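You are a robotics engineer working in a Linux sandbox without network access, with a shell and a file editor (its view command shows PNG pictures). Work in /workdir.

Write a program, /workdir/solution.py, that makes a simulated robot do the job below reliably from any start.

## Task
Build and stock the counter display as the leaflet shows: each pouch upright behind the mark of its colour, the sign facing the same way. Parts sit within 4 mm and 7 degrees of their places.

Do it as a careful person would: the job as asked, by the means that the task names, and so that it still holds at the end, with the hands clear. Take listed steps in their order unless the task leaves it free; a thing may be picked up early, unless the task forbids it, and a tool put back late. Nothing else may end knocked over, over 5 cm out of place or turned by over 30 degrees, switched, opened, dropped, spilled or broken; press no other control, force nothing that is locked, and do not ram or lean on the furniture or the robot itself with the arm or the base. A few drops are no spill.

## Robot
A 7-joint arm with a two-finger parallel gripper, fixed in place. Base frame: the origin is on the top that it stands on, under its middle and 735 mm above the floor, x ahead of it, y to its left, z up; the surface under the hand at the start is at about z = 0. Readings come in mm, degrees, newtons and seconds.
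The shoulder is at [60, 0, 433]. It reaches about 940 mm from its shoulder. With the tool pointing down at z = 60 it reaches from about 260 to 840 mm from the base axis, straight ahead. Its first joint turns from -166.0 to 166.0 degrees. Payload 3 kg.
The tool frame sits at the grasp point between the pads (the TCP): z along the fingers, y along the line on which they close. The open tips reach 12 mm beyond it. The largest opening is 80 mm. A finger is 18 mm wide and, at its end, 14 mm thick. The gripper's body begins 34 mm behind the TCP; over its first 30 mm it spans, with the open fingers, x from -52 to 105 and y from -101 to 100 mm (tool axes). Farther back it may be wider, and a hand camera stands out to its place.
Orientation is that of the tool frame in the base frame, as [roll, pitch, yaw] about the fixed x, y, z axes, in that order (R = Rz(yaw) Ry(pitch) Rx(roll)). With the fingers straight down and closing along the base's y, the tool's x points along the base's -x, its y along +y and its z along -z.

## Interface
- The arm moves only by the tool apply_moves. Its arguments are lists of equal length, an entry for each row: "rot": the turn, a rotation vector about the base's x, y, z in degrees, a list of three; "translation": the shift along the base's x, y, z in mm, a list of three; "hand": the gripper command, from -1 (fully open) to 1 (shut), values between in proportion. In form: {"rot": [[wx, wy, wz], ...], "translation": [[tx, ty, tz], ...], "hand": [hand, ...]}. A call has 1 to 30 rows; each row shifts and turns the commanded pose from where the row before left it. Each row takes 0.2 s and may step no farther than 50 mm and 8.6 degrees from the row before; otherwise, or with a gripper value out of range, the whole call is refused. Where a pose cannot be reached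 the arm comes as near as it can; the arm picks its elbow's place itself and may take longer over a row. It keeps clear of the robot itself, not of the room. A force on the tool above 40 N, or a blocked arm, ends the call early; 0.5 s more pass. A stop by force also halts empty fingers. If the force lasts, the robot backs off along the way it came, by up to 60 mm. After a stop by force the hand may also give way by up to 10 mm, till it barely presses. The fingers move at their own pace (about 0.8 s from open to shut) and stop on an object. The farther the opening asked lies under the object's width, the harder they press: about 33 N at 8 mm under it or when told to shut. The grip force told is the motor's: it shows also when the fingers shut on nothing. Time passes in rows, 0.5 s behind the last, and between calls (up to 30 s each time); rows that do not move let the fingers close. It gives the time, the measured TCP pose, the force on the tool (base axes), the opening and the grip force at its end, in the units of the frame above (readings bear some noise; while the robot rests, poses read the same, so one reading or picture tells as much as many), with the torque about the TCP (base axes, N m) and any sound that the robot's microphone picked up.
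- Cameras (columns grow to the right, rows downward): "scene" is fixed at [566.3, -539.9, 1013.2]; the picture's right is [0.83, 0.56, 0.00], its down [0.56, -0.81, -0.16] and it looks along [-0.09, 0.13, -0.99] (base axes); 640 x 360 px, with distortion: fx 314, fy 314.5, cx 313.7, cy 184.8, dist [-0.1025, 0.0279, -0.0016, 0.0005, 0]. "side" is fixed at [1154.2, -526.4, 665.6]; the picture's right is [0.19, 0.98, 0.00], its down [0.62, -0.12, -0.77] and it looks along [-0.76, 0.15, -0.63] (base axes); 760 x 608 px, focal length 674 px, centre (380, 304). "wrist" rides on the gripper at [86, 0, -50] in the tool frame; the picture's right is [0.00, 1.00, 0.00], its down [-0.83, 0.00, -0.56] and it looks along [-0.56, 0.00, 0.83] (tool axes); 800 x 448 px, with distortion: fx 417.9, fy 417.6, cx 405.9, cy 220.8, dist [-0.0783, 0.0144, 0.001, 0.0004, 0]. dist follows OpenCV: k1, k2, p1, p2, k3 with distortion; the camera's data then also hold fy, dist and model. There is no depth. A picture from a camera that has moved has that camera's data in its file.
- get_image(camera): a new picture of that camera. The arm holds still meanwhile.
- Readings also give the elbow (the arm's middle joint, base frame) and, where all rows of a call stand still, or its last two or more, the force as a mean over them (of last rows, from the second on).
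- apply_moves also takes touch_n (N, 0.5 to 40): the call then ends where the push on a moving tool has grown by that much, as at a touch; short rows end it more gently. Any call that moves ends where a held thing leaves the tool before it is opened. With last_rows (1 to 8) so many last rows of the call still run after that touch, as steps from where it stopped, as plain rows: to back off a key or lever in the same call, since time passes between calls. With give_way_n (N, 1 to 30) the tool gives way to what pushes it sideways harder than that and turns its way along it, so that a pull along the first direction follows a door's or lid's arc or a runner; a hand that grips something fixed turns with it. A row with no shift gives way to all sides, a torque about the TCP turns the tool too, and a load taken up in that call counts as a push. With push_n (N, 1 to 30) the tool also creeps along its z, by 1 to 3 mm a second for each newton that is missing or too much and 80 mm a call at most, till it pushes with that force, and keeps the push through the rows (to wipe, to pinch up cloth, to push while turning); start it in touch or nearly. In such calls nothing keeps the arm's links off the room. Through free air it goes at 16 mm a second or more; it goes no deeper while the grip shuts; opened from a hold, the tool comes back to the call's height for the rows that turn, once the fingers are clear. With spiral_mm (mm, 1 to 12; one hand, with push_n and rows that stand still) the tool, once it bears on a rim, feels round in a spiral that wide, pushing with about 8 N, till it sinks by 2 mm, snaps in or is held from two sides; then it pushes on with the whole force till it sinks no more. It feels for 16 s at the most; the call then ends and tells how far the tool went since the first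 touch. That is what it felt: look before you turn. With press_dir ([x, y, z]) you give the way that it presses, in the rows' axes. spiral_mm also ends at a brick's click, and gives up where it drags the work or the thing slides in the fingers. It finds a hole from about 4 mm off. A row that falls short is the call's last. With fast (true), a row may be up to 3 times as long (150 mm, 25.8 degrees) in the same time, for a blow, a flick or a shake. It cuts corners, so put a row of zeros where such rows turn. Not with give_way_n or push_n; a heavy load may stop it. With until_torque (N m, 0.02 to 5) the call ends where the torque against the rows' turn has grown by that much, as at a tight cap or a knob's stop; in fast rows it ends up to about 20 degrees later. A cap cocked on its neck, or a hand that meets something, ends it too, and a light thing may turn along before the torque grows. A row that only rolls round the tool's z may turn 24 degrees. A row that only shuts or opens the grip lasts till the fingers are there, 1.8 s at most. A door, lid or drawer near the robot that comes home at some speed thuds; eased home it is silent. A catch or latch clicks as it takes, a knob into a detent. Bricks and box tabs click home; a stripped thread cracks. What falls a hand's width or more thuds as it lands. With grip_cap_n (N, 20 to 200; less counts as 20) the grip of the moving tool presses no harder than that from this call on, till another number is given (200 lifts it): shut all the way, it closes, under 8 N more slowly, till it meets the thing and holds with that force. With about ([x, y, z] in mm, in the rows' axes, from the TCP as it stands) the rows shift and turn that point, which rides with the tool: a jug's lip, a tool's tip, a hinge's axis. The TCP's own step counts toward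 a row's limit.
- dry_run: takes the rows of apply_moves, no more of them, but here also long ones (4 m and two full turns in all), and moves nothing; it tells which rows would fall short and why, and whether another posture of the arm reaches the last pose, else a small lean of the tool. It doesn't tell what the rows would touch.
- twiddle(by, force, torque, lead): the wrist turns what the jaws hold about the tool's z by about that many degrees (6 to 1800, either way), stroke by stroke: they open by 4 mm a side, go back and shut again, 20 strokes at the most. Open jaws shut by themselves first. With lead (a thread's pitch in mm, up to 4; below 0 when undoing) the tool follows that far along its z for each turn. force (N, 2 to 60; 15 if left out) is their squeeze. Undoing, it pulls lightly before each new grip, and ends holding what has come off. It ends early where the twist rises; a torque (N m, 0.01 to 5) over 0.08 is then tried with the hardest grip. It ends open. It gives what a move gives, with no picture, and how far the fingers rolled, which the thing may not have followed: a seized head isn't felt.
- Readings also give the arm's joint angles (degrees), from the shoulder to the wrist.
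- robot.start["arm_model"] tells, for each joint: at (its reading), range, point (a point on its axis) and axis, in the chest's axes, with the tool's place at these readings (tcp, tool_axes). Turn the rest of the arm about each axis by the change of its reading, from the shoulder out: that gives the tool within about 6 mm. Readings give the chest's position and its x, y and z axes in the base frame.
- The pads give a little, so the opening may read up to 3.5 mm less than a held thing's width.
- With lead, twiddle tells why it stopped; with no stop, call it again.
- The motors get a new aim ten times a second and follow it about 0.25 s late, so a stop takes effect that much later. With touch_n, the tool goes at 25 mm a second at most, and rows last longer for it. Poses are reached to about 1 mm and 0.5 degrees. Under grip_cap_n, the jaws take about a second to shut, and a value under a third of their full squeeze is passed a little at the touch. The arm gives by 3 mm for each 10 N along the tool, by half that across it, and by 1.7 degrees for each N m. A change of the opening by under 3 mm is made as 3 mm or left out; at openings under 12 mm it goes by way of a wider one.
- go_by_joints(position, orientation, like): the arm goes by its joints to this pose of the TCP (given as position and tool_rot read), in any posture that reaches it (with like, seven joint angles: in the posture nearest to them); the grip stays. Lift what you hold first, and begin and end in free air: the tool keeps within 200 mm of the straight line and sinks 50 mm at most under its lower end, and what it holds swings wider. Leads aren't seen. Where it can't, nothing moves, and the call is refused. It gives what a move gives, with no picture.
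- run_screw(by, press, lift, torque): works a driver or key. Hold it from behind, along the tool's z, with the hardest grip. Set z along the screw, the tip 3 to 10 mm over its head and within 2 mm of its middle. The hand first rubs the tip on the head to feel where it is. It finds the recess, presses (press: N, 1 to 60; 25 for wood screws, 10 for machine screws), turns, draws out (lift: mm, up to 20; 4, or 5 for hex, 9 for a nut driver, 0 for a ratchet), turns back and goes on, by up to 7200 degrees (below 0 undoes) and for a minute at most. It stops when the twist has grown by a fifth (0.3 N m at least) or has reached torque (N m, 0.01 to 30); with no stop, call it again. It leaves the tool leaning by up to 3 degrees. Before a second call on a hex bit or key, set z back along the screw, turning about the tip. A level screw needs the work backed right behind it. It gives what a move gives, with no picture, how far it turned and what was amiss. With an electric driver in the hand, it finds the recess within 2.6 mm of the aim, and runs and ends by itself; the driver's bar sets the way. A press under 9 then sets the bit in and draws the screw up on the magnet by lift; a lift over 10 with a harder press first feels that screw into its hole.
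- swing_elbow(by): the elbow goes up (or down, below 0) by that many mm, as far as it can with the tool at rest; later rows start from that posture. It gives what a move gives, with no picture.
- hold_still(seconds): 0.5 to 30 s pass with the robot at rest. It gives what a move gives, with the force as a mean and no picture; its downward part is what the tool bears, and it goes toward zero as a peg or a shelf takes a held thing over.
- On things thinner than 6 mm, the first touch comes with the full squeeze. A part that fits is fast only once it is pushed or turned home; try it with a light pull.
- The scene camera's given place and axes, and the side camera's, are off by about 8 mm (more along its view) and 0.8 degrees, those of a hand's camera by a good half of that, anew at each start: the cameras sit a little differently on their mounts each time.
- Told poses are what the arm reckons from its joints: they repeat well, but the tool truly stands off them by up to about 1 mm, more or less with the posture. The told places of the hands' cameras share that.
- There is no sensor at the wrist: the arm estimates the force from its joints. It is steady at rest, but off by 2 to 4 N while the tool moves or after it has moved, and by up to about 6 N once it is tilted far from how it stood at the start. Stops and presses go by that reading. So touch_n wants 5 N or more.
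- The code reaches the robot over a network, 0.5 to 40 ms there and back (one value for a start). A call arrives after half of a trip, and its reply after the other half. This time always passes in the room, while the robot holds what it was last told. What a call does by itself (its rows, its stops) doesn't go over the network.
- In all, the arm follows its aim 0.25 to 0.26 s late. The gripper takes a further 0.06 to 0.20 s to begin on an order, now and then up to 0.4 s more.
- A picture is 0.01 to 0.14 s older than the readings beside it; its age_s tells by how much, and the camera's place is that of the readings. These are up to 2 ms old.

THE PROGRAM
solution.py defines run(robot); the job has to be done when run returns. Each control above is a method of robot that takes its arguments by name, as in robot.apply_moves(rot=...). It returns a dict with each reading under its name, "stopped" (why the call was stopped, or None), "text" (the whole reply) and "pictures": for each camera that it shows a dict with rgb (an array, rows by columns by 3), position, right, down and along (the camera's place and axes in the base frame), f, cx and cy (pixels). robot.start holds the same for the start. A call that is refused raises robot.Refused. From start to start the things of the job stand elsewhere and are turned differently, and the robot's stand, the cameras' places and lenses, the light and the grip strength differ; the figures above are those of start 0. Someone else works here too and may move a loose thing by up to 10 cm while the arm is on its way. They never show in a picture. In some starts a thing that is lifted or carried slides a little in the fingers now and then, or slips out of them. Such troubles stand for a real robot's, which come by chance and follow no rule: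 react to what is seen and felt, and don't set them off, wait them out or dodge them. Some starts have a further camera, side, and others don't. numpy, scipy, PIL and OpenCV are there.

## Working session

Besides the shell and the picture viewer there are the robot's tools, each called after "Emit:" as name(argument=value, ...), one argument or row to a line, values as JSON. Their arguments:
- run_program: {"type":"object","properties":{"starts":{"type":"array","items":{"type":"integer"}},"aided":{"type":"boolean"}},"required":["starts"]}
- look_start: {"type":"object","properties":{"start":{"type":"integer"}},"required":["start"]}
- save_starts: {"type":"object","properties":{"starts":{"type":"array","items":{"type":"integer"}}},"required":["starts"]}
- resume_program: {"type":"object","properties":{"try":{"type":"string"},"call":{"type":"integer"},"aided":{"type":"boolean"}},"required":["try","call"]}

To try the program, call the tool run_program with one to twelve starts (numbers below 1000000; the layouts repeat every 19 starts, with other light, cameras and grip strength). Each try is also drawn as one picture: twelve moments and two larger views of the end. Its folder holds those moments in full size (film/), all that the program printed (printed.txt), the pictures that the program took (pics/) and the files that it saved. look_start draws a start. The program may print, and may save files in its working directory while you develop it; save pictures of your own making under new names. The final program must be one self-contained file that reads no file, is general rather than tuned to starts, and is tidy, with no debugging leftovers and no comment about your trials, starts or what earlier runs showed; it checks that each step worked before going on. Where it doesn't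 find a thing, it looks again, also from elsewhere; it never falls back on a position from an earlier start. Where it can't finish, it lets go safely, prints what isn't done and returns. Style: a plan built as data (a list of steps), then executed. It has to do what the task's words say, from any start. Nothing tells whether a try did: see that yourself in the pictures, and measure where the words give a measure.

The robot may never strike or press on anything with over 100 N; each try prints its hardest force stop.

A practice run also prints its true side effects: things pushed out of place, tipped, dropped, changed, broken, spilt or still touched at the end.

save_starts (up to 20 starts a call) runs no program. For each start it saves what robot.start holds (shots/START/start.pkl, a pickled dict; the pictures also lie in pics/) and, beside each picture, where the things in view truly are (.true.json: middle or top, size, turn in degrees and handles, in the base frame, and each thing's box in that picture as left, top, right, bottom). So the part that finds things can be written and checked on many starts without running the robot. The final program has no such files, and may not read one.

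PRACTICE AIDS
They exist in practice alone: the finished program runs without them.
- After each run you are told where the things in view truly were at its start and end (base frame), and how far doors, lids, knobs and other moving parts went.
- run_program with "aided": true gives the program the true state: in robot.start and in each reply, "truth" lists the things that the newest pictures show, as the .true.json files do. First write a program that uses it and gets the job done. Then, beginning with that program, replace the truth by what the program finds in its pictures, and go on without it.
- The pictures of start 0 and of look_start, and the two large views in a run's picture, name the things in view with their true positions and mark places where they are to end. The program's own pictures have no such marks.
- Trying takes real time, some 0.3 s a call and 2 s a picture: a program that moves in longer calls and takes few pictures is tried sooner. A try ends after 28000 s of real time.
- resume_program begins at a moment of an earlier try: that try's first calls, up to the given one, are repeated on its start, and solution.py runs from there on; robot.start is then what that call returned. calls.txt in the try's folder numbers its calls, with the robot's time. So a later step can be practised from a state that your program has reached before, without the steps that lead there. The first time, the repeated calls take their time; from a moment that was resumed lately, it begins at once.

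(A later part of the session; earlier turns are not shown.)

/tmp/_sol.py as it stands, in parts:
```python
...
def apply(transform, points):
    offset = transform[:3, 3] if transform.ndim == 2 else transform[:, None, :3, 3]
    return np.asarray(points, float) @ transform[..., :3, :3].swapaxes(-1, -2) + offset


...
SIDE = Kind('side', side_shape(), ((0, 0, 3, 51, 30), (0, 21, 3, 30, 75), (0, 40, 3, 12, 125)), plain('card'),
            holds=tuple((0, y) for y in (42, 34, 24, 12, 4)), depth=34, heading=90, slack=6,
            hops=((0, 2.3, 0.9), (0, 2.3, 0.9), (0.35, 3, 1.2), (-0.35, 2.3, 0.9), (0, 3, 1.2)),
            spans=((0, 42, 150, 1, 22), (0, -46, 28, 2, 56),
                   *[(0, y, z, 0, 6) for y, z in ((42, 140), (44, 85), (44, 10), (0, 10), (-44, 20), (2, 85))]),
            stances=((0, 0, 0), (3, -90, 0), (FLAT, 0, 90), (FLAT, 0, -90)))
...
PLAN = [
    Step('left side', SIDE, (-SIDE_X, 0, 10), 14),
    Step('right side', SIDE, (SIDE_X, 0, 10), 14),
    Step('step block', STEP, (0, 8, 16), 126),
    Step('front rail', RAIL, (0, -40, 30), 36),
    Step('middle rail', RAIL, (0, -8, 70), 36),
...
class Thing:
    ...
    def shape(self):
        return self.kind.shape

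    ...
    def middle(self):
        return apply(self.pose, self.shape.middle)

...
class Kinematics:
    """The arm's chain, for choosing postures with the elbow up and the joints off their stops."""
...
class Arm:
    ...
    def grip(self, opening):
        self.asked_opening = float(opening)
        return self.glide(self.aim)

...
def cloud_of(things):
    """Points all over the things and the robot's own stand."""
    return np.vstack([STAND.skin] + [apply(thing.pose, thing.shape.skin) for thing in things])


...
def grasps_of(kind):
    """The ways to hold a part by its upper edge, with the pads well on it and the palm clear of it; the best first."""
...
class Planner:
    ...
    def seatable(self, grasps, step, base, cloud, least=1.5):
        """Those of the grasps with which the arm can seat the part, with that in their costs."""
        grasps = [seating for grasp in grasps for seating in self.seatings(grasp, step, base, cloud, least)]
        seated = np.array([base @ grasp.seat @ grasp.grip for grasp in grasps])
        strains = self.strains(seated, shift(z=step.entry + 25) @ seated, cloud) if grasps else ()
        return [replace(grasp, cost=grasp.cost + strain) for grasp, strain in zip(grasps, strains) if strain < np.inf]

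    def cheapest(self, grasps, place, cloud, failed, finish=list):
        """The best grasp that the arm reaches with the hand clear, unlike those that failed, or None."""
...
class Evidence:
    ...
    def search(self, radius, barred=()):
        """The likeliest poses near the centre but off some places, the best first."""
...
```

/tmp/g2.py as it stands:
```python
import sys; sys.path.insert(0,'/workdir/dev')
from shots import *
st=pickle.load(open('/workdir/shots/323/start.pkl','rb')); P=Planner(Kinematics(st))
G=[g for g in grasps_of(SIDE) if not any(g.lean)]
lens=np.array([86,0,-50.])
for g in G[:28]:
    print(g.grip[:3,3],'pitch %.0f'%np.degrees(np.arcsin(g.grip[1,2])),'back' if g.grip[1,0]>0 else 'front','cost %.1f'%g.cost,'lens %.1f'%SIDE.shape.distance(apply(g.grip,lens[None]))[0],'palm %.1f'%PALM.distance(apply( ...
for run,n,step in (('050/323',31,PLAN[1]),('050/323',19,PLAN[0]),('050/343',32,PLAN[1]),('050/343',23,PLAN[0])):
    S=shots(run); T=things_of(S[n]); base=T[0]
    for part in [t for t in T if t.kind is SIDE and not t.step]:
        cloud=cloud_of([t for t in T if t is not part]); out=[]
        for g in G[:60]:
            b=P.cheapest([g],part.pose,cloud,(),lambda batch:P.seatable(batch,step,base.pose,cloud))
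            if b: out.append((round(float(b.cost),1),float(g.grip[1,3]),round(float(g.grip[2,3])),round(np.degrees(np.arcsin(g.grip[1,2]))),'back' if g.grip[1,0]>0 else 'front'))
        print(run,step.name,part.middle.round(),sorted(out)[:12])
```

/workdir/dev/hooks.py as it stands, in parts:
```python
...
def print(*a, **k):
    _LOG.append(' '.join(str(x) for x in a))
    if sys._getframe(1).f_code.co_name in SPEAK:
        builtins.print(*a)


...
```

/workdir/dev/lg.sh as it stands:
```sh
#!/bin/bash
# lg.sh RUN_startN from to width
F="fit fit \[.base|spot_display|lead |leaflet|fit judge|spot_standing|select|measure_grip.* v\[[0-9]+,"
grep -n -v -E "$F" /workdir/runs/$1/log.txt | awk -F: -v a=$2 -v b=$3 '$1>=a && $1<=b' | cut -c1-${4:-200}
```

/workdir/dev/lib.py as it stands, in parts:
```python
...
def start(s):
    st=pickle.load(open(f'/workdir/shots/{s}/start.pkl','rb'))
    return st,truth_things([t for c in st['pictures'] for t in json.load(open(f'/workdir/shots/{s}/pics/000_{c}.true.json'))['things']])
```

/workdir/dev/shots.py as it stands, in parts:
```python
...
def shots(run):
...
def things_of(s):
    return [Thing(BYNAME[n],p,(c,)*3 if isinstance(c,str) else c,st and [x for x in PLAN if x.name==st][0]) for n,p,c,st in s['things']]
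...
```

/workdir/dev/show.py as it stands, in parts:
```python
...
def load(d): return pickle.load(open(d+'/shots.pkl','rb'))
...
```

```bash
cd /workdir; dev/lg.sh 050_start323 100 330 210
```

```text
100:    EVENT held thing not in view 35
101:    fit measure_grip ['side'] v[35] d=[ 0.24 -0.69 -0.56  0.1   0.11  0.47] s=0.89 n=69 ends=0.87 w=1
103:    EVENT held thing not in view 36
104:    fit measure_grip ['side'] v[36] d=[ 0.19  0.03 -0.6   0.08  0.06 -0.09] s=0.59 n=69 ends=0.43 w=1
105:    fit measure_grip ['side'] v[36] d=[ 0.   -0.04 -0.65 -0.    0.17 -0.03] s=0.46 n=61 ends=0.31 w=1
106:    fit measure_grip ['side'] v[36] d=[-3.74 -0.7  -1.39  0.69 -2.91 -0.07] s=0.76 n=72 ends=0.75 w=1
108:  [164] apply_moves t=294.9 p=[481.6, -196.3, 122.0] F=[2.5, 0.4, 2.0] o=5.4 j=[-23, 32, 0, 123, -8, 52, -9] stop=stopped in row 3: the force on the tool changed by as much a []
109:    EVENT held thing not in view 37
110:    fit measure_grip ['side'] v[37] d=[-0.48 -0.13 -0.1   0.22 -0.3   0.26] s=0.70 n=73 ends=0.69 w=1
111:    fit measure_grip ['side'] v[37] d=[-0.25 -0.39 -2.47  0.09 -0.31  0.02] s=0.93 n=91 ends=0.84 w=1
112:    fit measure_grip ['side'] v[37] d=[-0.47 -0.33 -0.3   0.19 -0.31  0.03] s=0.74 n=70 ends=0.69 w=1
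114:  [172] apply_moves t=301.7 p=[480.0, -195.0, 120.5] F=[1.8, 0.1, 1.9] o=5.4 j=[-23, 32, 0, 122, -8, 52, -9] stop=stopped in row 4: the force on the tool changed by as much a []
115:    EVENT held thing not in view 38
116:    fit measure_grip ['side'] v[38] d=[ 0.04 -0.87  0.23  0.57  0.3   0.24] s=0.65 n=97 ends=0.27 w=1
117:    fit measure_grip ['side'] v[38] d=[ 0.31 -0.97  4.32  0.67  0.05 -0.3 ] s=0.73 n=77 ends=0.31 w=1
118:    fit measure_grip ['side'] v[38] d=[-6.29 -0.33  1.21  1.05 -3.61  0.38] s=0.66 n=57 ends=0.69 w=1
120:  [189] apply_moves t=314.9 p=[482.3, -194.2, 120.6] F=[1.2, -0.2, 0.9] o=5.4 j=[-23, 32, 0, 122, -7, 52, -10] stop=stopped in row 3: the force on the tool changed by as much a []
121:    EVENT held thing not in view 39
122:    fit measure_grip ['side'] v[39] d=[ 0.25 -1.62  0.04  0.75 -0.08  0.65] s=0.78 n=45 ends=0.25 w=1
124:  [195] apply_moves t=319.8 p=[481.2, -194.6, 120.4] F=[1.4, -1.1, 0.9] o=5.4 j=[-23, 32, 0, 123, -7, 52, -10] stop=stopped in row 4: the force on the tool changed by as much a []
125:    EVENT held thing not in view 40
126:    fit measure_grip ['side'] v[40] d=[-0.07 -1.96 -0.14  0.84 -0.17  0.82] s=0.58 n=66 ends=0.39 w=1
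127:    fit measure_grip ['side'] v[40] d=[ 0.23 -1.9   1.14  1.12 -0.75  0.08] s=0.68 n=48 ends=0.17 w=1
128:    fit measure_grip ['side'] v[40] d=[ 7.6  -1.18  3.16 -0.68  4.77  0.38] s=0.57 n=72 ends=0.60 w=1
130:  [201] apply_moves t=325.0 p=[481.2, -193.5, 121.5] F=[1.0, -0.9, 0.5] o=5.4 j=[-23, 33, 0, 122, -7, 54, -10] stop=stopped in row 2: the force on the tool changed by as much a []
131:    EVENT held thing not in view 41
132:    fit measure_grip ['side'] v[41] d=[-0.01 -0.52 -0.03  0.11 -0.02  0.28] s=0.74 n=41 ends=0.36 w=1
133:    fit measure_grip ['side'] v[41] d=[ 0.09 -0.52 -1.16  0.24  0.2   0.22] s=0.66 n=36 ends=0.20 w=1
134:    fit measure_grip ['side'] v[41] d=[ 1.81 -0.36  0.32  0.43  1.43 -0.24] s=0.65 n=40 ends=0.17 w=1
136:Setback: the right side will not go in
137:    at setback: opening 5.4 tool [ 481.2 -193.5  121.5] call 204
138:[204] t=327.3 survey
139:    EVENT held thing not in view 42
140:    fit measure_grip ['side'] v[42] d=[-0.11 -0.63  0.19 -0.13 -0.07 -0.1 ] s=0.56 n=18 ends=0.55 w=1
141:    fit measure_grip ['side'] v[42] d=[-0.05 -0.88  0.18 -0.09 -0.2   0.02] s=0.33 n=18 ends=0.27 w=1
142:    fit measure_grip ['side'] v[42] d=[ 0.86 -0.73  0.51 -0.3   8.74 -0.18] s=0.41 n=94 ends=0.37 w=1
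148:    EVENT held thing not in view 43
149:    fit measure_grip ['side'] v[43] d=[-0.14 -0.72  0.15 -0.11 -0.05 -0.04] s=0.44 n=18 ends=0.36 w=1
150:    fit measure_grip ['side'] v[43] d=[ 0.07 -0.81 -0.57 -0.09 -0.24 -0.22] s=0.39 n=18 ends=0.27 w=1
151:    fit measure_grip ['side'] v[43] d=[-4.06 -1.51 -3.9   0.56 -1.64  0.03] s=0.61 n=94 ends=0.60 w=1
152:    EVENT held thing not in view 44
153:    fit measure_grip ['side'] v[44] d=[-0.48  0.44  0.28  0.2   0.32  0.23] s=0.42 n=61 ends=0.36 w=1
154:    fit measure_grip ['side'] v[44] d=[ -0.02   1.63 -10.76   0.96  -3.86   0.6 ] s=0.65 n=46 ends=0.60 w=1
155:    fit measure_grip ['side'] v[44] d=[-5.92  1.74 -4.01  0.21 -5.25  0.13] s=0.71 n=74 ends=0.71 w=1
157:    missing {'side card': 1} cpu 4.3 []
158:[214] t=345.7 seat right side
159:    EVENT held thing not in view 45
160:    fit measure_grip ['side'] v[45] d=[ 0.12  2.67 -0.34  0.24  0.04  0.2 ] s=0.57 n=44 ends=0.45 w=1
161:    fit measure_grip ['side'] v[45] d=[-0.13  1.49  3.12 -0.47 -0.04 -0.11] s=0.69 n=49 ends=0.59 w=1
162:    fit measure_grip ['side'] v[45] d=[-0.11  1.82  2.09 -0.25  0.01 -0.08] s=0.64 n=51 ends=0.57 w=1
164:Setback: a move was stopped: the arm fell short
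165:    at setback: opening 5.6 tool [ 476.8 -196.8  125.6] call 218
166:[218] t=353.1 survey
167:Setback: a move was stopped: the arm fell short
168:    at setback: opening 5.4 tool [ 477.3 -195.4  379.8] call 219
169:[219] t=357.1 survey
170:    EVENT held thing not in view 46
171:    fit measure_grip ['side'] v[46] d=[ 0.08 -0.33  0.2   0.26 -0.14  0.09] s=0.49 n=38 ends=0.53 w=1
172:    fit measure_grip ['side'] v[46] d=[ 0.62  4.24  8.08 -0.96  2.38 -0.3 ] s=0.51 n=53 ends=0.38 w=1
173:    fit measure_grip ['side'] v[46] d=[ 6.   -0.71 14.99  0.32  6.84  0.03] s=0.39 n=71 ends=0.41 w=1
179:    EVENT held thing not in view 47
180:    fit measure_grip ['side'] v[47] d=[ 0.78 -0.25 -0.09 -0.01 -0.02  0.14] s=0.42 n=41 ends=0.46 w=1
181:    fit measure_grip ['side'] v[47] d=[ 0.4   0.84  5.26 -0.68  3.93 -0.07] s=0.45 n=116 ends=0.46 w=1
182:    fit measure_grip ['side'] v[47] d=[ 5.88 -0.4  15.22  0.03  6.82 -0.09] s=0.48 n=73 ends=0.63 w=1
183:    EVENT held thing not in view 48
184:    fit measure_grip ['side'] v[48] d=[-0.03  0.54 -0.41  0.1   0.24  0.12] s=0.60 n=78 ends=0.60 w=1
185:    fit measure_grip ['side'] v[48] d=[-0.19  3.16  1.53 -1.21  0.48 -0.34] s=0.49 n=56 ends=0.38 w=1
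186:    fit measure_grip ['side'] v[48] d=[ 6.15  0.41 14.47  0.2   6.83  0.55] s=0.52 n=69 ends=0.58 w=1
188:    missing {'side card': 1} cpu 3.9 []
189:[229] t=372.5 set_down right side
190:    EVENT held thing not in view 49
191:    fit measure_grip ['side'] v[49] d=[-0.54 -0.69  0.42  0.57  0.11  0.36] s=0.63 n=73 ends=0.58 w=1
192:    fit measure_grip ['side'] v[49] d=[-1.1   3.7   2.84 -1.04  1.59 -0.16] s=0.41 n=110 ends=0.35 w=1
193:    fit measure_grip ['side'] v[49] d=[ 9.38 -0.37  7.19 -0.41  6.84 -0.03] s=0.60 n=54 ends=0.57 w=1
194:    EVENT held thing not in view 50
195:    fit measure_grip ['side'] v[50] d=[-0.61  0.71  0.48 -0.25  0.27 -0.2 ] s=0.42 n=76 ends=0.40 w=1
196:    fit measure_grip ['side'] v[50] d=[ 0.08  1.58  1.96 -2.84 -1.47  0.3 ] s=0.75 n=32 ends=0.22 w=1
197:    fit measure_grip ['side'] v[50] d=[ 3.31  2.59 -2.06 -2.13  5.93  0.33] s=0.40 n=90 ends=0.33 w=1
198:  [238] apply_moves t=390.6 p=[-30.8, -408.4, 90.1] F=[-1.0, -2.7, 0.2] o=5.4 j=[-103, 37, -3, 122, 15, 59, 1] stop=stopped in row 7: the force on the tool changed by as much a []
199:  [239] apply_moves t=391.6 p=[-31.1, -408.0, 90.2] F=[-0.9, -2.7, 0.8] o=5.4 j=[-103, 37, -3, 122, 15, 59, 1] stop=stopped in row 3: the force on the tool changed by as much a []
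200:[240] t=392.4 release
201:    set down at [ -41.09 -423.52   84.  ] tilt 0.0 cpu 6.4
202:[242] t=395.6 review
209:    grasp [  0.  42. 146.] z [-0. -0. -1.] x [ 0.  1. -0.] lean [ 0.  0. -0.] cost 0.3 at [ -41.09 -423.52    0.  ] seat [95.2  0.  10. ] width 5.5 cpu 0.5
210:[252] t=414.6 take right side
211:    fit fit ['side'] v[54, 55, 56] d=[-0.85 -2.79  0.46 -0.41 -1.08  0.19] s=0.38 n=542 ends=0.38 w=3
212:    fit fit ['side'] v[54, 55, 56] d=[11.32  2.22 12.7  -2.03 -0.41  0.25] s=0.39 n=526 ends=0.31 w=3
213:    fit fit ['side'] v[54, 55, 56] d=[ 2.43 -0.5   3.11  1.83 -0.1  -1.9 ] s=0.31 n=332 ends=0.29 w=3
214:Setback: the side is not where it was
215:    at setback: opening 20.5 tool [  -1.1 -422.8  252.8] call 267
216:[267] t=441.3 survey
223:[279] t=463.7 recall_parts
225:    fit recall_parts ['rail'] v[60, 61, 62] d=[-0.14  0.01 -0.06  0.03 -0.11 -0.08] s=0.85 n=590 ends=0.68 w=3
226:    fit recall_parts ['rail'] v[60, 61, 62] d=[-0.29 -0.11 -0.02 -0.   -0.06 -0.03] s=0.92 n=490 ends=0.61 w=3
227:    fit recall_parts ['rail'] v[60, 61, 62] d=[ 0.17 -0.04  0.1  -0.18 -0.08 -0.03] s=0.88 n=605 ends=0.53 w=3
228:    fit recall_parts ['sign'] v[60, 61, 62] d=[-0.31 -0.46 -0.06  0.24 -0.02  0.11] s=0.97 n=546 ends=0.93 w=3
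230:    fit recall_parts ['step block'] v[63, 64, 65] d=[ 0.01 -0.08 -0.48 -0.46 -0.1   0.06] s=0.86 n=573 ends=0.85 w=3
231:    fit recall_parts ['pouch'] v[63, 64, 65] d=[-0.09  0.31 -0.85  0.   -0.01 -0.05] s=0.63 n=94 ends=0.45 w=3
232:    fit recall_parts ['pouch'] v[63, 64, 65] d=[ 0.19  0.28 -0.09 -0.03 -0.02  0.38] s=0.57 n=104 ends=0.59 w=3
233:    fit recall_parts ['pouch'] v[63, 64, 65] d=[-0.4   1.19 -0.12 -0.04  0.   -0.08] s=0.54 n=94 ends=0.60 w=3
234:    fit recall_parts ['pouch'] v[63, 64, 65] d=[ 0.18 -0.06 -0.11 -0.03  0.03  0.31] s=0.56 n=101 ends=0.76 w=3
235:    fit recall_parts ['pouch'] v[63, 64, 65] d=[-0.22  0.07  0.29 -0.08 -0.03  0.27] s=0.65 n=102 ends=0.71 w=3
236:    fit recall_parts ['pouch'] v[63, 64, 65] d=[-0.03  0.29 -0.48  0.02  0.    0.22] s=0.70 n=94 ends=0.77 w=3
237:    missing {'side card': 1} cpu 2.8 []
240:    missing {'side card': 1} cpu 2.4 []
241:[309] t=515.7 spot_fallen
242:    missing {} cpu 8.3 [('side', [-106.0, -366.0, 2.0], 90)]
246:    missing {} cpu 20.6 [('side', [-106.0, -366.0, 2.0], 90)]
248:    grasp [ 11.49  42.   149.6 ] z [-1.    0.    0.03] x [0.03 0.   1.  ] lean (0, 0, 0) cost 7.0 at [ -32.76 -407.07    2.22] seat False width 22 cpu 0.7
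249:[309] t=515.7 take right side
250:    fit fit ['side'] v[69, 70, 71] d=[ 0.73 -1.15  0.06  0.02  0.05 -0.37] s=0.91 n=533 ends=0.93 w=3
251:    fit fit ['side'] v[69, 70, 71] d=[ 0.73 -1.15  0.06  0.02  0.05 -0.37] s=0.91 n=533 ends=0.93 w=3
252:    fit fit ['side'] v[69, 70, 71] d=[ 0.11 -0.14 -0.06  0.08 -0.11  0.31] s=0.94 n=365 ends=0.91 w=3
253:    EVENT held thing not in view 72
254:    fit measure_grip ['side'] v[72] d=[-0.52  0.75 -0.44 -0.02 -0.01  0.02] s=0.35 n=25 ends=0.31 w=1
255:    fit measure_grip ['side'] v[72] d=[ 0.16  1.72  4.44 -0.03 -1.37  0.05] s=0.18 n=28 ends=0.15 w=0
256:    fit measure_grip ['side'] v[72] d=[ 1.29  1.73  3.61 -0.07 -6.22  0.07] s=0.30 n=25 ends=0.31 w=1
257:    fit measure_grip ['side'] v[72] d=[ 1.8   0.94  3.09 -0.56 -0.48  0.22] s=0.25 n=25 ends=0.23 w=0
258:[333] t=577.7 set_down right side
259:    EVENT held thing not in view 73
260:    fit measure_grip ['side'] v[73] d=[-1.22 -0.09 -0.97 -0.04  0.03  0.03] s=0.50 n=24 ends=0.46 w=1
261:    fit measure_grip ['side'] v[73] d=[-0.43 -0.23 -1.87 -0.02 -0.52 -0.03] s=0.66 n=25 ends=0.69 w=1
262:    fit measure_grip ['side'] v[73] d=[-0.85 -0.11 -1.51 -0.01 -0.75 -0.06] s=0.61 n=24 ends=0.62 w=1
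263:    fit measure_grip ['side'] v[73] d=[-0.8   0.04 -1.57 -1.03 -0.56 -1.43] s=0.68 n=25 ends=0.69 w=1
264:    EVENT held thing not in view 74
265:    fit measure_grip ['side'] v[74] d=[-0.01  0.45 -0.3   0.07 -0.12 -0.06] s=0.61 n=25 ends=0.69 w=1
266:    fit measure_grip ['side'] v[74] d=[-0.37  0.44 -0.   -0.07 -0.46 -0.02] s=0.61 n=25 ends=0.69 w=1
267:    fit measure_grip ['side'] v[74] d=[ 1.07  0.4   0.32  0.04  4.89 -0.01] s=0.55 n=24 ends=0.54 w=1
268:    fit measure_grip ['side'] v[74] d=[-0.88  0.81 -0.65 -2.11  2.14 -1.47] s=0.80 n=26 ends=0.85 w=1
269:  [342] apply_moves t=598.1 p=[30.6, -282.8, 150.3] F=[2.2, -5.1, 2.4] o=21.8 j=[-91, 49, -3, 112, -1, 108, -1] stop=stopped in row 10: the force on the tool changed by as much  []
270:[343] t=598.8 release
271:    set down at [ -10.64 -274.08   84.  ] tilt 0.0 cpu 5.4
273:    grasp [  0.  12. 109.] z [ 0.    0.37 -0.93] x [0.   0.93 0.37] lean [0. 0. 0.] cost 3.4 at [ -10.64 -274.08    0.  ] seat [95.2  0.  10. ] width 5.5 cpu 0.5
274:[345] t=601.3 take right side
275:    fit fit ['side'] v[75, 76, 77] d=[ 0.44  1.21  0.47 -2.89 -1.42  3.78] s=0.37 n=557 ends=0.36 w=3
276:    fit fit ['side'] v[75, 76, 77] d=[-3.39  3.22  6.27 -0.3  -0.89  3.43] s=0.39 n=655 ends=0.34 w=3
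277:    fit fit ['side'] v[75, 76, 77] d=[-0.77 -1.64  0.36 -1.66  1.48  1.52] s=0.36 n=427 ends=0.33 w=3
278:Setback: the side is not where it was
279:    at setback: opening 19.7 tool [ -39.4 -289.5  254.3] call 361
280:[361] t=627.9 survey
287:[373] t=649.3 recall_parts
289:    fit recall_parts ['pouch'] v[81, 82, 83] d=[-0.2  -0.02 -0.33  0.07 -0.    0.11] s=0.81 n=94 ends=0.81 w=3
290:    fit recall_parts ['pouch'] v[81, 82, 83] d=[ 0.35 -0.18  0.69 -0.07 -0.02  0.11] s=0.66 n=102 ends=0.69 w=3
291:    fit recall_parts ['pouch'] v[81, 82, 83] d=[-0.16  0.03  0.13 -0.01  0.02  0.3 ] s=0.52 n=102 ends=0.77 w=3
292:    fit recall_parts ['pouch'] v[81, 82, 83] d=[-0.35 -0.45 -0.54 -0.03  0.02  0.09] s=0.62 n=94 ends=0.70 w=3
293:    fit recall_parts ['pouch'] v[81, 82, 83] d=[-0.   -0.07  0.24 -0.04 -0.01  0.09] s=0.50 n=104 ends=0.56 w=3
294:    fit recall_parts ['pouch'] v[81, 82, 83] d=[-0.14 -0.04 -0.45  0.01 -0.01 -0.38] s=0.62 n=94 ends=0.43 w=3
295:    fit recall_parts ['step block'] v[81, 82, 83] d=[-0.02  0.56 -0.08 -0.19 -0.1  -0.02] s=0.85 n=573 ends=0.86 w=3
297:    fit recall_parts ['sign'] v[84, 85, 86] d=[-0.04 -0.2   0.95  0.31 -0.02 -0.02] s=0.95 n=546 ends=0.85 w=3
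298:    fit recall_parts ['rail'] v[84, 85, 86] d=[-0.03  0.41  0.89 -0.01 -0.1   0.01] s=0.90 n=605 ends=0.58 w=3
299:    fit recall_parts ['rail'] v[84, 85, 86] d=[-0.71  0.07  1.02  0.21 -0.07 -0.03] s=0.91 n=490 ends=0.52 w=3
300:    fit recall_parts ['rail'] v[84, 85, 86] d=[ 0.31  0.22  0.78  0.3  -0.04  0.03] s=0.84 n=593 ends=0.64 w=3
301:    missing {'side card': 1} cpu 2.9 []
304:    missing {'side card': 1} cpu 2.7 []
305:[403] t=700.2 spot_fallen
306:    missing {} cpu 7.4 [('side', [-4.0, -358.0, 2.0], 90)]
310:    missing {} cpu 20.7 [('side', [-4.0, -358.0, 2.0], 90)]
312:    grasp [-11.44  42.   151.2 ] z [ 0.99  0.   -0.1 ] x [-0.1   0.   -0.99] lean (0, 0, 0) cost 6.5 at [  -9.71 -274.23    2.16] seat False width 22 cpu 0.7
313:[403] t=700.2 take right side
314:    fit fit ['side'] v[90, 91, 92] d=[-0.72  1.66 -1.17 -0.13 -0.06  1.06] s=0.80 n=554 ends=0.81 w=3
315:    fit fit ['side'] v[90, 91, 92] d=[-0.7   1.63 -1.22 -0.2  -0.08  1.06] s=0.79 n=554 ends=0.80 w=3
316:    fit fit ['side'] v[90, 91, 92] d=[-0.06 -0.02  0.01  0.16  0.08  0.23] s=0.84 n=449 ends=0.86 w=3
317:    EVENT held thing not in view 93
318:    fit measure_grip ['side'] v[93] d=[ 1.08  1.87  0.62 -0.02  0.3   0.25] s=0.43 n=84 ends=0.42 w=1
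319:    fit measure_grip ['side'] v[93] d=[-0.44 -0.49 -1.25 -0.12  4.33  0.88] s=0.51 n=78 ends=0.24 w=1
320:    fit measure_grip ['side'] v[93] d=[-2.53 -0.84 -2.42 -0.14  3.66  1.03] s=0.41 n=77 ends=0.27 w=1
321:    fit measure_grip ['side'] v[93] d=[ 1.62  1.12  2.86  4.54 -9.37  4.57] s=0.64 n=85 ends=0.62 w=1
322:[427] t=758.4 set_down right side
323:  [428] apply_moves t=760.3 p=[41.8, -421.0, 116.3] F=[0.2, 0.4, -1.4] o=0.0 j=[-88, 23, -3, 146, 4, 17, -10] stop=stopped in row 4: the held thing left the tool; the commande []
324:Setback: a move was stopped: stopped in row 4: the held thing left the tool; the commanded pose is now the measured one
325:    at setback: opening 0.0 tool [  41.8 -421.   116.3] call 428
326:[429] t=761.5 survey
```

```bash
cd /workdir; python3 dev/shots.py 050/323 2 1 1 33 35 36 38; python3 /tmp/g2.py | cut -c1-330; sed -n 85,101p runs/050_start323/log.txt | cut -c1-200
```

```text
[  0.  42. 146.] pitch 0 front cost 0.3 lens 50.3 palm 12.0
[  0.  42. 146.] pitch -0 back cost 0.3 lens 75.0 palm 12.0
[  0.    42.   147.14] pitch -8 front cost 0.6 lens 54.7 palm 12.2
[  0.    42.   147.14] pitch 8 front cost 0.6 lens 37.9 palm 12.3
[  0.    42.   147.14] pitch 8 back cost 0.6 lens 70.2 palm 12.3
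[  0.    42.   147.14] pitch -8 back cost 0.6 lens 81.1 palm 12.2
[  0.   42.  149.5] pitch 0 front cost 0.7 lens 52.8 palm 15.5
[  0.   42.  149.5] pitch -0 back cost 0.7 lens 77.4 palm 15.5
[  0.    42.   150.64] pitch -8 front cost 1.1 lens 54.7 palm 15.7
[  0.    42.   150.64] pitch 8 front cost 1.1 lens 40.4 palm 15.8
[  0.    42.   150.64] pitch 8 back cost 1.1 lens 70.2 palm 15.8
[  0.    42.   150.64] pitch -8 back cost 1.1 lens 81.1 palm 15.7
[  0.    42.   147.92] pitch 15 front cost 1.1 lens 40.5 palm 12.7
[  0.    42.   147.92] pitch 15 back cost 1.1 lens 62.1 palm 12.7
[  0.    42.   147.92] pitch -15 front cost 1.2 lens 46.6 palm 12.5
[  0.    42.   147.92] pitch -15 back cost 1.2 lens 85.0 palm 12.5
[  0.  42. 153.] pitch 0 front cost 1.2 lens 55.3 palm 19.0
[  0.  42. 153.] pitch -0 back cost 1.2 lens 78.0 palm 19.0
[  0.    12.   108.42] pitch 15 back cost 1.4 lens 30.5 palm 4.3
[  0.    42.   154.14] pitch -8 front cost 1.6 lens 54.7 palm 19.2
[  0.    42.   154.14] pitch -8 back cost 1.6 lens 81.1 palm 19.2
[  0.    42.   154.14] pitch 8 front cost 1.6 lens 42.9 palm 19.2
[  0.    42.   154.14] pitch 8 back cost 1.6 lens 70.2 palm 19.2
[  0.    42.   151.42] pitch -15 front cost 1.7 lens 46.6 palm 15.9
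[  0.    42.   151.42] pitch 15 front cost 1.7 lens 40.5 palm 16.0
[  0.    42.   151.42] pitch 15 back cost 1.7 lens 62.1 palm 16.0
[  0.    42.   151.42] pitch -15 back cost 1.7 lens 85.0 palm 15.9
[  0.   42.  156.5] pitch 0 front cost 1.8 lens 57.8 palm 22.5
050/323 right side [ 153. -217.   90.] [(5.4, 4.0, 95, 22, 'back'), (6.9, 12.0, 109, 22, 'back')]
050/323 left side [ 242. -211.   90.] [(2.5, 4.0, 95, 22, 'back'), (2.9, 12.0, 109, 22, 'back'), (3.5, 4.0, 98, 15, 'back'), (4.0, 12.0, 108, 15, 'back'), (4.2, 4.0, 102, 15, 'back'), (4.5, 12.0, 112, 15, 'back'), (5.1, 12.0, 115, 15, 'back'), (5.7, 42.0, 148, 22, 'back'), (6.1, 4.0, 101, 8, 'back'), (7.7, 42.0, 148, 22, 'front'
050/323 left side [ 153. -217.   90.] [(5.4, 4.0, 95, 22, 'back'), (6.9, 12.0, 109, 22, 'back')]
050/343 right side [  56. -220.   90.] []
050/343 left side [  56. -220.   90.] []
050/343 left side [ 146. -217.   90.] [(5.5, 4.0, 95, 22, 'back')]
[120] t=231.9 release
[122] t=234.8 inspect
    fit fit ['base'] v[29, 30] d=[-0.57  0.43 -0.34 -0.04  0.06 -0.02] s=0.96 n=461 ends=0.99 w=2
    fit fit ['base'] v[29] d=[-0.03 -0.04 -0.2  -0.    0.05  0.02] s=0.97 n=330 ends=0.99 w=1
    fit fit ['base'] v[30] d=[ 0.17  0.16 -0.03 -0.01  0.    0.02] s=0.95 n=126 ends=0.93 w=1
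    fit judge ['side'] v[29, 30] d=[-0.57  1.86  0.29 -0.14 -0.19 -0.84] s=0.83 n=336 ends=0.85 w=2
[132] t=248.0 select right side
[132] t=248.0 select right side
    grasp [ 0.    4.   95.86] z [ 0.    0.48 -0.87] x [0.   0.87 0.48] lean [0. 0. 0.] cost 4.3 at [ 152.34 -216.84    5.76] seat [95.2  0.  10. ] width 5.5 cpu 0.4
[132] t=248.0 take right side
    fit fit ['side'] v[31, 32] d=[ 0.29 -0.76  0.46 -0.02 -0.   -0.1 ] s=0.82 n=453 ends=0.77 w=2
    fit fit ['side'] v[33] d=[-0.55  0.85  0.52 -0.27  0.07 -0.42] s=0.91 n=150 ends=0.85 w=1
    EVENT held thing not in view 34
    fit measure_grip ['side'] v[34] d=[-0.47  0.43  0.6   0.17  0.1  -0.32] s=0.86 n=72 ends=0.85 w=1
[153] t=280.7 seat right side
    EVENT held thing not in view 35
    fit measure_grip ['side'] v[35] d=[ 0.24 -0.69 -0.56  0.1   0.11  0.47] s=0.89 n=69 ends=0.87 w=1
```

View /tmp/v.png

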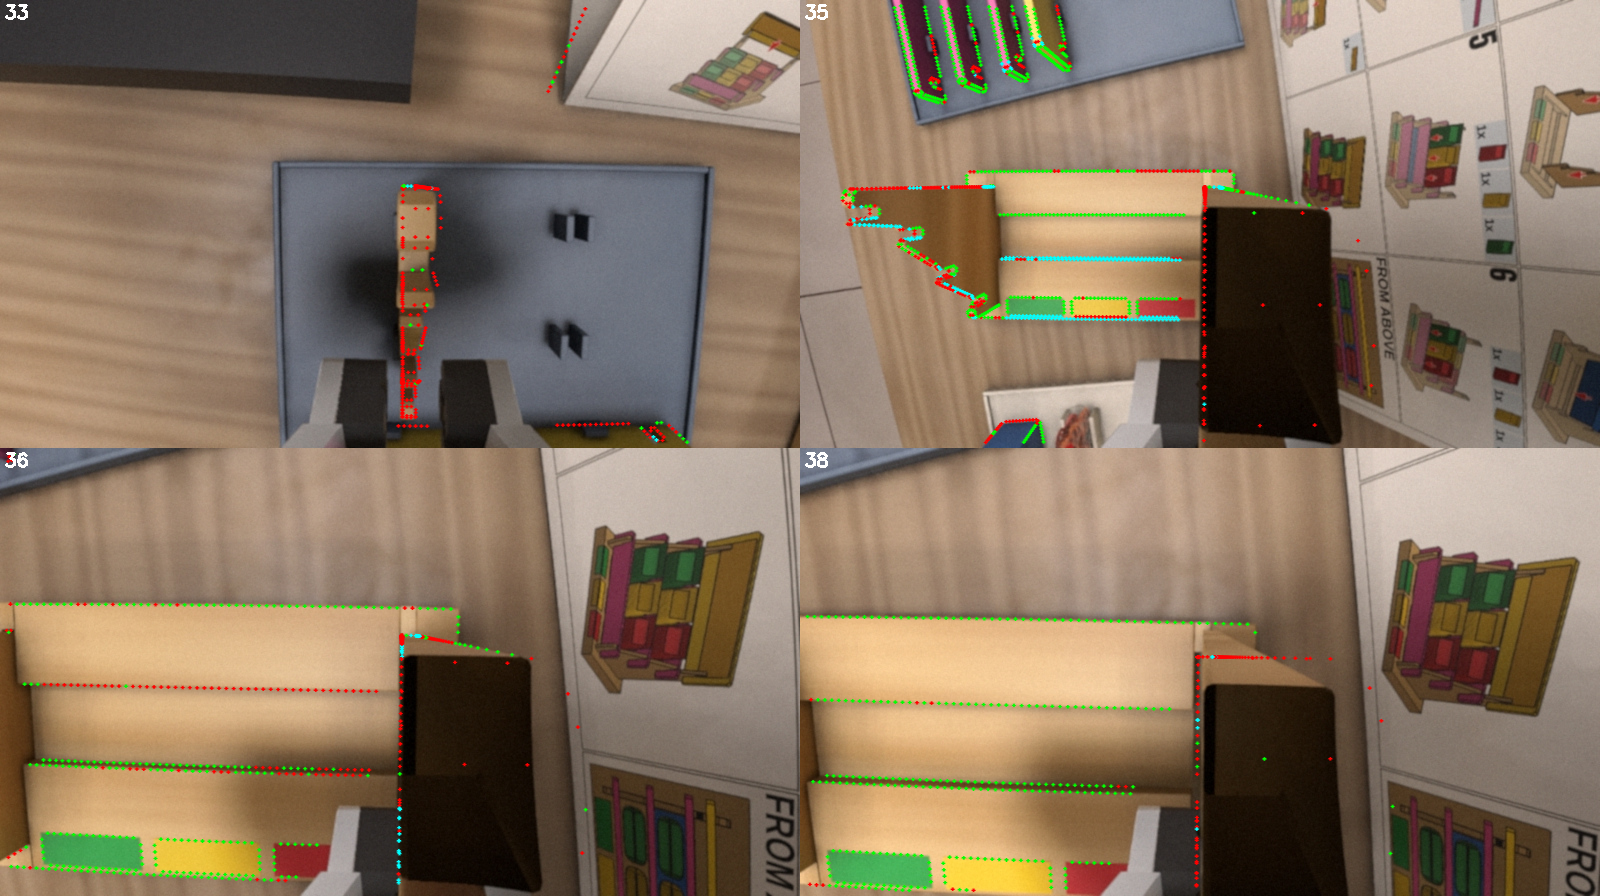

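```bash
cd /workdir; cat > /tmp/g3.py <<'E'
import glob,re,sys
import numpy as np
rx=re.compile(r"fit measure_grip \['([a-z ]+)'\] v\[(\d+)\] d=\[(.*?)\] s=([\d.]+) n=(\d+) ends=([\d.]+)")
for f in sorted(glob.glob('/workdir/runs/0[2-5]*/log.txt')):
    if int(f.split('/')[3][:3])<26: continue
    grasp=None; V={}; order=[]
    for l in open(f):
        m=re.search(r"grasp \[(.*?)\] z \[(.*?)\] x \[(.*?)\].*seat (\S+)",l)
        if m:
            p=np.array(m[1].split(),float); z=np.array(m[2].split(),float); grasp=(round(p[1]),round(np.degrees(np.arcsin(np.clip(z[1],-1,1)))),m[4]!='False')
        m=rx.search(l)
        if m and m[1]==sys.argv[1]:
            v=int(m[2])
            if v not in V: V[v]=(grasp,[]); order.append(v)
            V[v][1].append((np.array(m[3].split(),float),float(m[4]),int(m[5]),float(m[6])))
    for v in order:
        g,fs=V[v]
        if not g or not g[2]: continue
        fit=fs[0]
        for x in fs[1:]:
            if x[1]>fit[1]+0.09 and x[2]>0.6*fs[0][2]: fit=x
        if fit is not fs[0]:
            nxt=V.get(v+1)
            print(f.split('/')[3],'v',v,g[:2],'firm %.2f n%d'%fs[0][1:3],'loose %.2f n%d'%fit[1:3],fit[0][[0,2,4]].round(1),'next firm', nxt and '%.2f'%nxt[1][0][1])
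E
python3 /tmp/g3.py side
```

```text
026_start11 v 48 (42, 0) firm 0.72 n88 loose 0.82 n76 [-1.6  0.7  4.5] next firm 0.83
026_start11 v 50 (42, 0) firm 0.49 n74 loose 0.94 n83 [-1.6  5.  -7.7] next firm 0.89
026_start11 v 76 (42, 0) firm 0.67 n72 loose 0.86 n70 [-2.  -0.2 -1.6] next firm 0.82
026_start11 v 86 (42, 0) firm 0.74 n73 loose 0.84 n71 [-1.2 -6.1  0.5] next firm 0.60
026_start11 v 87 (42, 0) firm 0.60 n75 loose 0.89 n71 [-0.8 -7.   0.1] next firm 0.89
026_start14 v 49 (4, 22) firm 0.65 n88 loose 0.89 n88 [-3.3  2.6  0.8] next firm 0.87
026_start2 v 28 (4, 29) firm 0.65 n34 loose 0.75 n32 [1.9 1.6 0.6] next firm 0.76
026_start2 v 30 (4, 29) firm 0.58 n31 loose 0.72 n32 [-0.1 -2.  -2.1] next firm 0.64
026_start2 v 41 (4, 29) firm 0.63 n30 loose 0.74 n31 [0.9 0.8 0.7] next firm 0.82
026_start2 v 47 (4, 29) firm 0.66 n32 loose 0.90 n92 [ 0.4 -0.1  0.9] next firm 0.90
026_start2 v 49 (4, 29) firm 0.62 n106 loose 0.85 n71 [-1.7 -3.  -2. ] next firm 0.82
026_start2 v 51 (4, 29) firm 0.53 n73 loose 0.81 n72 [-2.8 -5.4 -2.6] next firm 0.85
026_start2 v 54 (4, 29) firm 0.39 n51 loose 0.52 n86 [5.  7.2 4.3] next firm 0.58
026_start2 v 56 (4, 29) firm 0.46 n59 loose 0.72 n60 [-1.2 -0.7 -1. ] next firm 0.51
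026_start2 v 57 (4, 29) firm 0.51 n86 loose 0.88 n68 [1.6 1.5 1.1] next firm 0.80
026_start2 v 60 (4, 29) firm 0.45 n72 loose 0.71 n94 [ 3.9 12.8  5.4] next firm 0.45
026_start2 v 61 (4, 29) firm 0.45 n89 loose 0.66 n81 [4.  6.4 3.8] next firm 0.27
026_start2 v 62 (4, 29) firm 0.27 n42 loose 0.68 n110 [ -5.5 -10.1  -5.5] next firm 0.67
026_start2 v 63 (4, 29) firm 0.67 n106 loose 0.90 n120 [ 2.  -3.4  2.1] next firm 0.72
032_start0 v 30 (4, 29) firm 0.59 n108 loose 0.86 n106 [-1.7  0.7  0.2] next firm 0.86
032_start1 v 21 (4, 29) firm 0.73 n134 loose 0.86 n83 [-0.3 -9.5 -0.1] next firm 0.85
032_start2 v 19 (4, 29) firm 0.66 n32 loose 0.77 n30 [-0.4 -1.2 -0. ] next firm 0.67
037_start103 v 28 (4, 29) firm 0.32 n34 loose 0.79 n54 [ 1.8 -1.9  1.1] next firm 0.75
038_start108 v 23 (4, 22) firm 0.71 n84 loose 0.91 n82 [-0.8 -0.1  0. ] next firm None
039_start116 v 52 (4, 29) firm 0.42 n26 loose 0.58 n26 [-0.5  0.2 -0.9] next firm 0.54
040_start120 v 30 (4, 22) firm 0.72 n94 loose 0.90 n88 [-0.6 -1.2 -0.5] next firm 0.75
040_start124 v 22 (12, 15) firm 0.69 n84 loose 0.81 n84 [ 0.3  0.5 -2.4] next firm 0.73
040_start124 v 23 (12, 15) firm 0.73 n86 loose 0.88 n88 [ 0.1 -2.2 -4.4] next firm 0.68
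040_start124 v 24 (12, 15) firm 0.68 n88 loose 0.81 n90 [-0.5  3.9 -3.8] next firm 0.66
040_start124 v 25 (12, 15) firm 0.66 n86 loose 0.76 n88 [ 1.2 -2.6 -3.2] next firm 0.69
040_start124 v 27 (12, 15) firm 0.68 n88 loose 0.93 n92 [ 0.1 -0.6 -4.4] next firm 0.86
042_start129 v 27 (42, 0) firm 0.70 n70 loose 0.83 n84 [ 0.2  0.3 -2.5] next firm None
042_start129 v 37 (42, 0) firm 0.67 n66 loose 0.91 n76 [ 0.1  0.1 -2.9] next firm None
049_start163 v 26 (42, 0) firm 0.68 n85 loose 0.82 n87 [-0.   0.  -2.8] next firm None
049_start341 v 26 (4, 22) firm 0.62 n83 loose 0.96 n91 [ 0.   0.  -3.1] next firm 0.93
050_start323 v 26 (4, 22) firm 0.63 n94 loose 0.74 n67 [-0.3 -2.6  1. ] next firm 0.70
050_start323 v 36 (4, 29) firm 0.59 n69 loose 0.76 n72 [-3.7 -1.4 -2.9] next firm 0.70
050_start323 v 37 (4, 29) firm 0.70 n73 loose 0.93 n91 [-0.2 -2.5 -0.3] next firm 0.65
050_start323 v 40 (4, 29) firm 0.58 n66 loose 0.68 n48 [ 0.2  1.1 -0.8] next firm 0.74
050_start323 v 43 (4, 29) firm 0.44 n18 loose 0.61 n94 [-4.1 -3.9 -1.6] next firm 0.42
050_start323 v 44 (4, 29) firm 0.42 n61 loose 0.65 n46 [ -0.  -10.8  -3.9] next firm 0.57
050_start323 v 45 (4, 29) firm 0.57 n44 loose 0.69 n49 [-0.1  3.1 -0. ] next firm 0.49
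050_start343 v 37 (4, 29) firm 0.60 n72 loose 0.73 n68 [-0.1 -4.3  0.2] next firm 0.56
050_start343 v 38 (4, 29) firm 0.56 n74 loose 0.90 n114 [ 7.6 -2.4  4. ] next firm 0.67
050_start343 v 43 (4, 29) firm 0.67 n130 loose 0.78 n114 [-0.2 -6.8 -1.2] next firm 0.74
050_start343 v 47 (4, 29) firm 0.50 n114 loose 0.66 n74 [3.9 4.7 0. ] next firm 0.42
050_start343 v 48 (4, 29) firm 0.42 n19 loose 0.52 n79 [ 0.1  0.2 -1.9] next firm 0.56
050_start343 v 52 (4, 29) firm 0.34 n68 loose 0.79 n58 [-0.3  0.9  3.1] next firm 0.60
050_start343 v 58 (4, 29) firm 0.25 n75 loose 0.49 n87 [-0.7 -0.1  0.3] next firm 0.20
050_start343 v 59 (4, 29) firm 0.20 n113 loose 0.31 n82 [ 0.3  0.4 -5.2] next firm None
```

```bash
cd /workdir; cat > /tmp/g2.py <<'E'
import sys; sys.path.insert(0,'/workdir/dev')
from shots import *
st=pickle.load(open('/workdir/shots/323/start.pkl','rb')); P=Planner(Kinematics(st))
G=[g for g in grasps_of(SIDE) if not any(g.lean)]
lens=np.array([86,0,-50.])
def L(g): return round(float(np.linalg.norm(SIDE.shape.skin-apply(g.grip,lens),axis=1).min()))
print(len(G))
for run,n,step in (('050/323',31,PLAN[1]),('050/343',32,PLAN[1]),('050/343',23,PLAN[0])):
    S=shots(run); T=things_of(S[n]); base=T[0]
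    for part in [t for t in T if t.kind is SIDE and not t.step]:
        cloud=cloud_of([t for t in T if t is not part]); out={}
        for g in G:
            b=P.cheapest([g],part.pose,cloud,(),lambda batch:P.seatable(batch,step,base.pose,cloud))
            key=(round(g.grip[1,3]),round(np.degrees(np.arcsin(g.grip[1,2]))),'back' if g.grip[1,0]>0 else 'front')
            if b and (key not in out or b.cost<out[key][0]): out[key]=(round(float(b.cost),1),L(g))
        print(run,step.name,part.middle.round(),sorted((v,k) for k,v in out.items()))
E
python3 /tmp/g2.py
```

```text
507
050/323 right side [ 153. -217.   90.] [((4.3, 14), (4, 29, 'back')), ((5.0, 30), (12, 29, 'back')), ((5.2, 33), (12, 36, 'back')), ((5.3, 19), (4, 36, 'back')), ((5.4, 15), (4, 22, 'back')), ((5.6, 54), (4, 36, 'front')), ((5.7, 37), (24, 36, 'back')), ((6.4, 59), (34, 36, 'back')), ((6.7, 41), (24, 29, 'back')), ((6.8, 57), (34, 36, 'front')), ((6.9, 30), (12, 22, 'back')), ((6.9, 63), (12, 36, 'front')), ((7.1, 23), (4, 43, 'back')), ((7.1, 60), (34, 43, 'back')), ((7.2, 37), (12, 43, 'back')), ((7.3, 39), (24, 43, 'back')), ((7.3, 79), (42, 36, 'back')), ((7.4, 50), (34, 43, 'front')), ((7.5, 79), (42, 43, 'back')), ((7.7, 61), (42, 36, 'front')), ((7.8, 52), (42, 43, 'front')), ((8.0, 47), (12, 43, 'front')), ((8.1, 63), (34, 29, 'back')), ((8.3, 63), (24, 36, 'front')), ((8.3, 79), (12, 29, 'front')), ((8.5, 47), (24, 43, 'front')), ((8.6, 66), (34, 29, 'front')), ((9.6, 71), (24, 29, 'front')), ((10.4, 56), (4, 43, 'front')), ((16.5, 78), (4, 29, 'front'))]
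050/343 right side [  56. -220.   90.] [((5.2, 14), (4, 29, 'back')), ((5.3, 19), (4, 36, 'back')), ((5.5, 54), (4, 36, 'front')), ((5.6, 33), (12, 36, 'back')), ((6.3, 30), (12, 29, 'back')), ((6.4, 37), (24, 36, 'back')), ((7.1, 23), (4, 43, 'back')), ((7.1, 37), (12, 43, 'back')), ((7.1, 63), (12, 36, 'front')), ((7.2, 39), (24, 43, 'back')), ((7.4, 60), (34, 43, 'back')), ((7.5, 50), (34, 43, 'front')), ((7.6, 59), (34, 36, 'back')), ((7.8, 57), (34, 36, 'front')), ((8.0, 49), (12, 43, 'front')), ((8.1, 79), (42, 43, 'back')), ((8.3, 47), (24, 43, 'front')), ((8.3, 52), (42, 43, 'front')), ((8.4, 41), (24, 29, 'back')), ((8.7, 79), (42, 36, 'back')), ((9.0, 61), (42, 36, 'front')), ((9.0, 63), (24, 36, 'front')), ((9.4, 79), (12, 29, 'front')), ((10.2, 56), (4, 43, 'front')), ((17.4, 78), (4, 29, 'front'))]
050/343 left side [  56. -220.   90.] [((5.3, 14), (4, 29, 'back')), ((5.4, 19), (4, 36, 'back')), ((5.7, 33), (12, 36, 'back')), ((6.4, 30), (12, 29, 'back')), ((6.5, 37), (24, 36, 'back')), ((6.8, 54), (4, 36, 'front')), ((7.2, 23), (4, 43, 'back')), ((7.3, 37), (12, 43, 'back')), ((7.3, 39), (24, 43, 'back')), ((7.5, 60), (34, 43, 'back')), ((7.9, 59), (34, 36, 'back')), ((8.2, 79), (42, 43, 'back')), ((8.5, 63), (12, 36, 'front')), ((8.8, 79), (42, 36, 'back')), ((8.9, 41), (24, 29, 'back')), ((9.0, 50), (34, 43, 'front')), ((9.4, 47), (12, 43, 'front')), ((9.4, 57), (34, 36, 'front')), ((9.6, 52), (42, 43, 'front')), ((9.8, 47), (24, 43, 'front')), ((10.3, 61), (42, 36, 'front')), ((10.4, 63), (24, 36, 'front')), ((10.8, 79), (12, 29, 'front')), ((11.6, 56), (4, 43, 'front')), ((18.8, 78), (4, 29, 'front'))]
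050/343 left side [ 146. -217.   90.] [((4.4, 14), (4, 29, 'back')), ((5.2, 30), (12, 29, 'back')), ((5.3, 19), (4, 36, 'back')), ((5.3, 33), (12, 36, 'back')), ((5.5, 15), (4, 22, 'back')), ((5.9, 37), (24, 36, 'back')), ((6.7, 59), (34, 36, 'back')), ((6.8, 54), (4, 36, 'front')), ((7.2, 41), (24, 29, 'back')), ((7.2, 60), (34, 43, 'back')), ((7.3, 23), (4, 43, 'back')), ((7.3, 37), (12, 43, 'back')), ((7.4, 39), (24, 43, 'back')), ((7.5, 79), (42, 36, 'back')), ((7.7, 79), (42, 43, 'back')), ((8.1, 63), (12, 36, 'front')), ((8.2, 57), (34, 36, 'front')), ((8.4, 63), (34, 29, 'back')), ((8.7, 50), (34, 43, 'front')), ((9.0, 61), (42, 36, 'front')), ((9.1, 52), (42, 43, 'front')), ((9.5, 49), (12, 43, 'front')), ((9.6, 63), (24, 36, 'front')), ((9.6, 79), (12, 29, 'front')), ((9.8, 47), (24, 43, 'front')), ((10.0, 66), (34, 29, 'front')), ((10.9, 71), (24, 29, 'front')), ((11.6, 56), (4, 43, 'front')), ((17.8, 78), (4, 29, 'front'))]
```

```bash
cd /workdir; cat /tmp/g.py; python3 /tmp/g.py | cut -c1-220 | tail -40; cat dev/conf.py; ls dev
```

```text
import re,glob,collections,numpy as np
R=collections.defaultdict(list)
for d in sorted(glob.glob('/workdir/runs/0[2-5]*_start*/log.txt')):
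    if int(d.split('/')[3][:3])<26: continue
    L=open(d).read().split('\n'); cur=None; last=None
    for l in L:
        m=re.search(r'grasp \[(.*?)\] z \[(.*?)\] x \[(.*?)\].*cost ([\d.]+).*seat (\S+)',l)
        if m and m[5]!='False':
            g=(float(m[4]),[round(float(x),2) for x in m[1].split()],[round(float(x),2) for x in m[2].split()],[round(float(x),2) for x in m[3].split()])
            last=g if last is None or g[0]<last[0] else last
        m=re.match(r'\[\d+\] t=\S+ (\w+) ?(.*)',l)
        if m:
            if m[1]=='take' and 'side' in m[2] and last:
                cur=dict(run=d.split('/')[3],hops=0,sup=[],loose=0); R[(last[1][1],round(np.degrees(np.arcsin(last[2][1]))),'back' if last[3][1]>0 else 'front')].append(cur); last=None
            elif m[1]=='take': last=None; cur=None
            elif m[1] in('release','survey'): cur=None
        if cur is not None:
            if 'force on the tool changed' in l: cur['hops']+=1
            m=re.search(r"measure_grip \['side'\] v\[(\d+)\].*s=([\d.]+) n=(\d+)",l)
            if m:
                if cur.get('v')!=m[1]: cur['sup'].append((float(m[2]),int(m[3])))
                cur['v']=m[1]
for k,v in sorted(R.items(),key=lambda kv:(kv[0][2],kv[0][0],kv[0][1])):
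    s=np.array([x for c in v for x in c['sup'][:3]] or [(0,0)])
    print(k,len(v),'support %.2f n %.0f'%tuple(s.mean(0)),'stops',[c['hops'] for c in v])
(4.0, 15, 'back') 1 support 0.88 n 90 stops [1]
(4.0, 22, 'back') 55 support 0.92 n 90 stops [5, 3, 8, 1, 1, 0, 1, 1, 1, 2, 1, 1, 1, 1, 0, 1, 1, 0, 0, 3, 0, 0, 1, 0, 2, 3, 1, 5, 1, 1, 1, 0, 1, 2, 0, 1, 0, 0, 1, 1, 2, 0, 2, 1, 1, 0, 1, 1, 1, 2, 0, 1, 4, 1, 0]
(4.0, 29, 'back') 19 support 0.75 n 72 stops [6, 6, 0, 0, 0, 0, 1, 1, 1, 1, 2, 3, 1, 1, 0, 0, 5, 1, 6]
(12.0, 15, 'back') 4 support 0.93 n 91 stops [3, 1, 5, 1]
(12.0, 22, 'back') 2 support 0.87 n 65 stops [3, 0]
(42.0, 0, 'back') 39 support 0.95 n 81 stops [13, 10, 1, 1, 1, 3, 1, 1, 0, 0, 0, 1, 0, 3, 1, 0, 1, 0, 1, 0, 2, 1, 1, 1, 1, 1, 2, 1, 0, 1, 0, 1, 2, 1, 1, 1, 0, 0, 0]
(42.0, -15, 'front') 2 support 0.92 n 106 stops [2, 0]
(42.0, 0, 'front') 3 support 0.85 n 73 stops [3, 5, 0]
(42.0, 8, 'front') 2 support 0.84 n 56 stops [0, 4]

VERBOSE = False
LOGFITS = ('fit', 'measure_grip', 'judge', 'spot_display', 'spot_standing', 'leaflet_in', 'recall_parts')
TRACED = ('survey', 'spot_standing', 'spot_fallen', 'close_in', 'recall_parts', 'find_leaflet', 'select', 'take', 'seat', 'release', 'inspect', 'set_down', 'draw_clear', 'review')
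SPEAK = ('run', 'note_setback', 'inspect')

SAY_EVENTS = 0
MAXCALLS, MAXCPU = 1700, 1000
astray.py
attempts.py
base0.py
build.sh
casts.py
casts2.py
chk.py
colours.py
conf.py
crop.py
dropdata.py
dropdata2.py
drops.py
ed.py
edges.py
evalpouch.py
evaltrack.py
explib.py
fetch.py
final.py
fit0.py
geo.py
gmap.py
hooks.py
hops.py
i1.py
i2.py
inhand.py
inhand2.py
inject.py
judge.py
judged.py
kin.py
leaf.py
lg.sh
lib.py
log.sh
margins.py
mounts.py
moved.py
near.py
pdiag.py
pdrops.py
peval0.py
peval1.py
plan.py
pmaps.py
pouches.py
pouchpath.py
pouchreg.py
quality.py
r1.py
reach.py
rect.py
refine.py
resume.py
shots.py
show.py
slides.py
standup.py
stray.py
swing.py
swing2.py
swing3.py
x1.py
x2.py
x3.py
```

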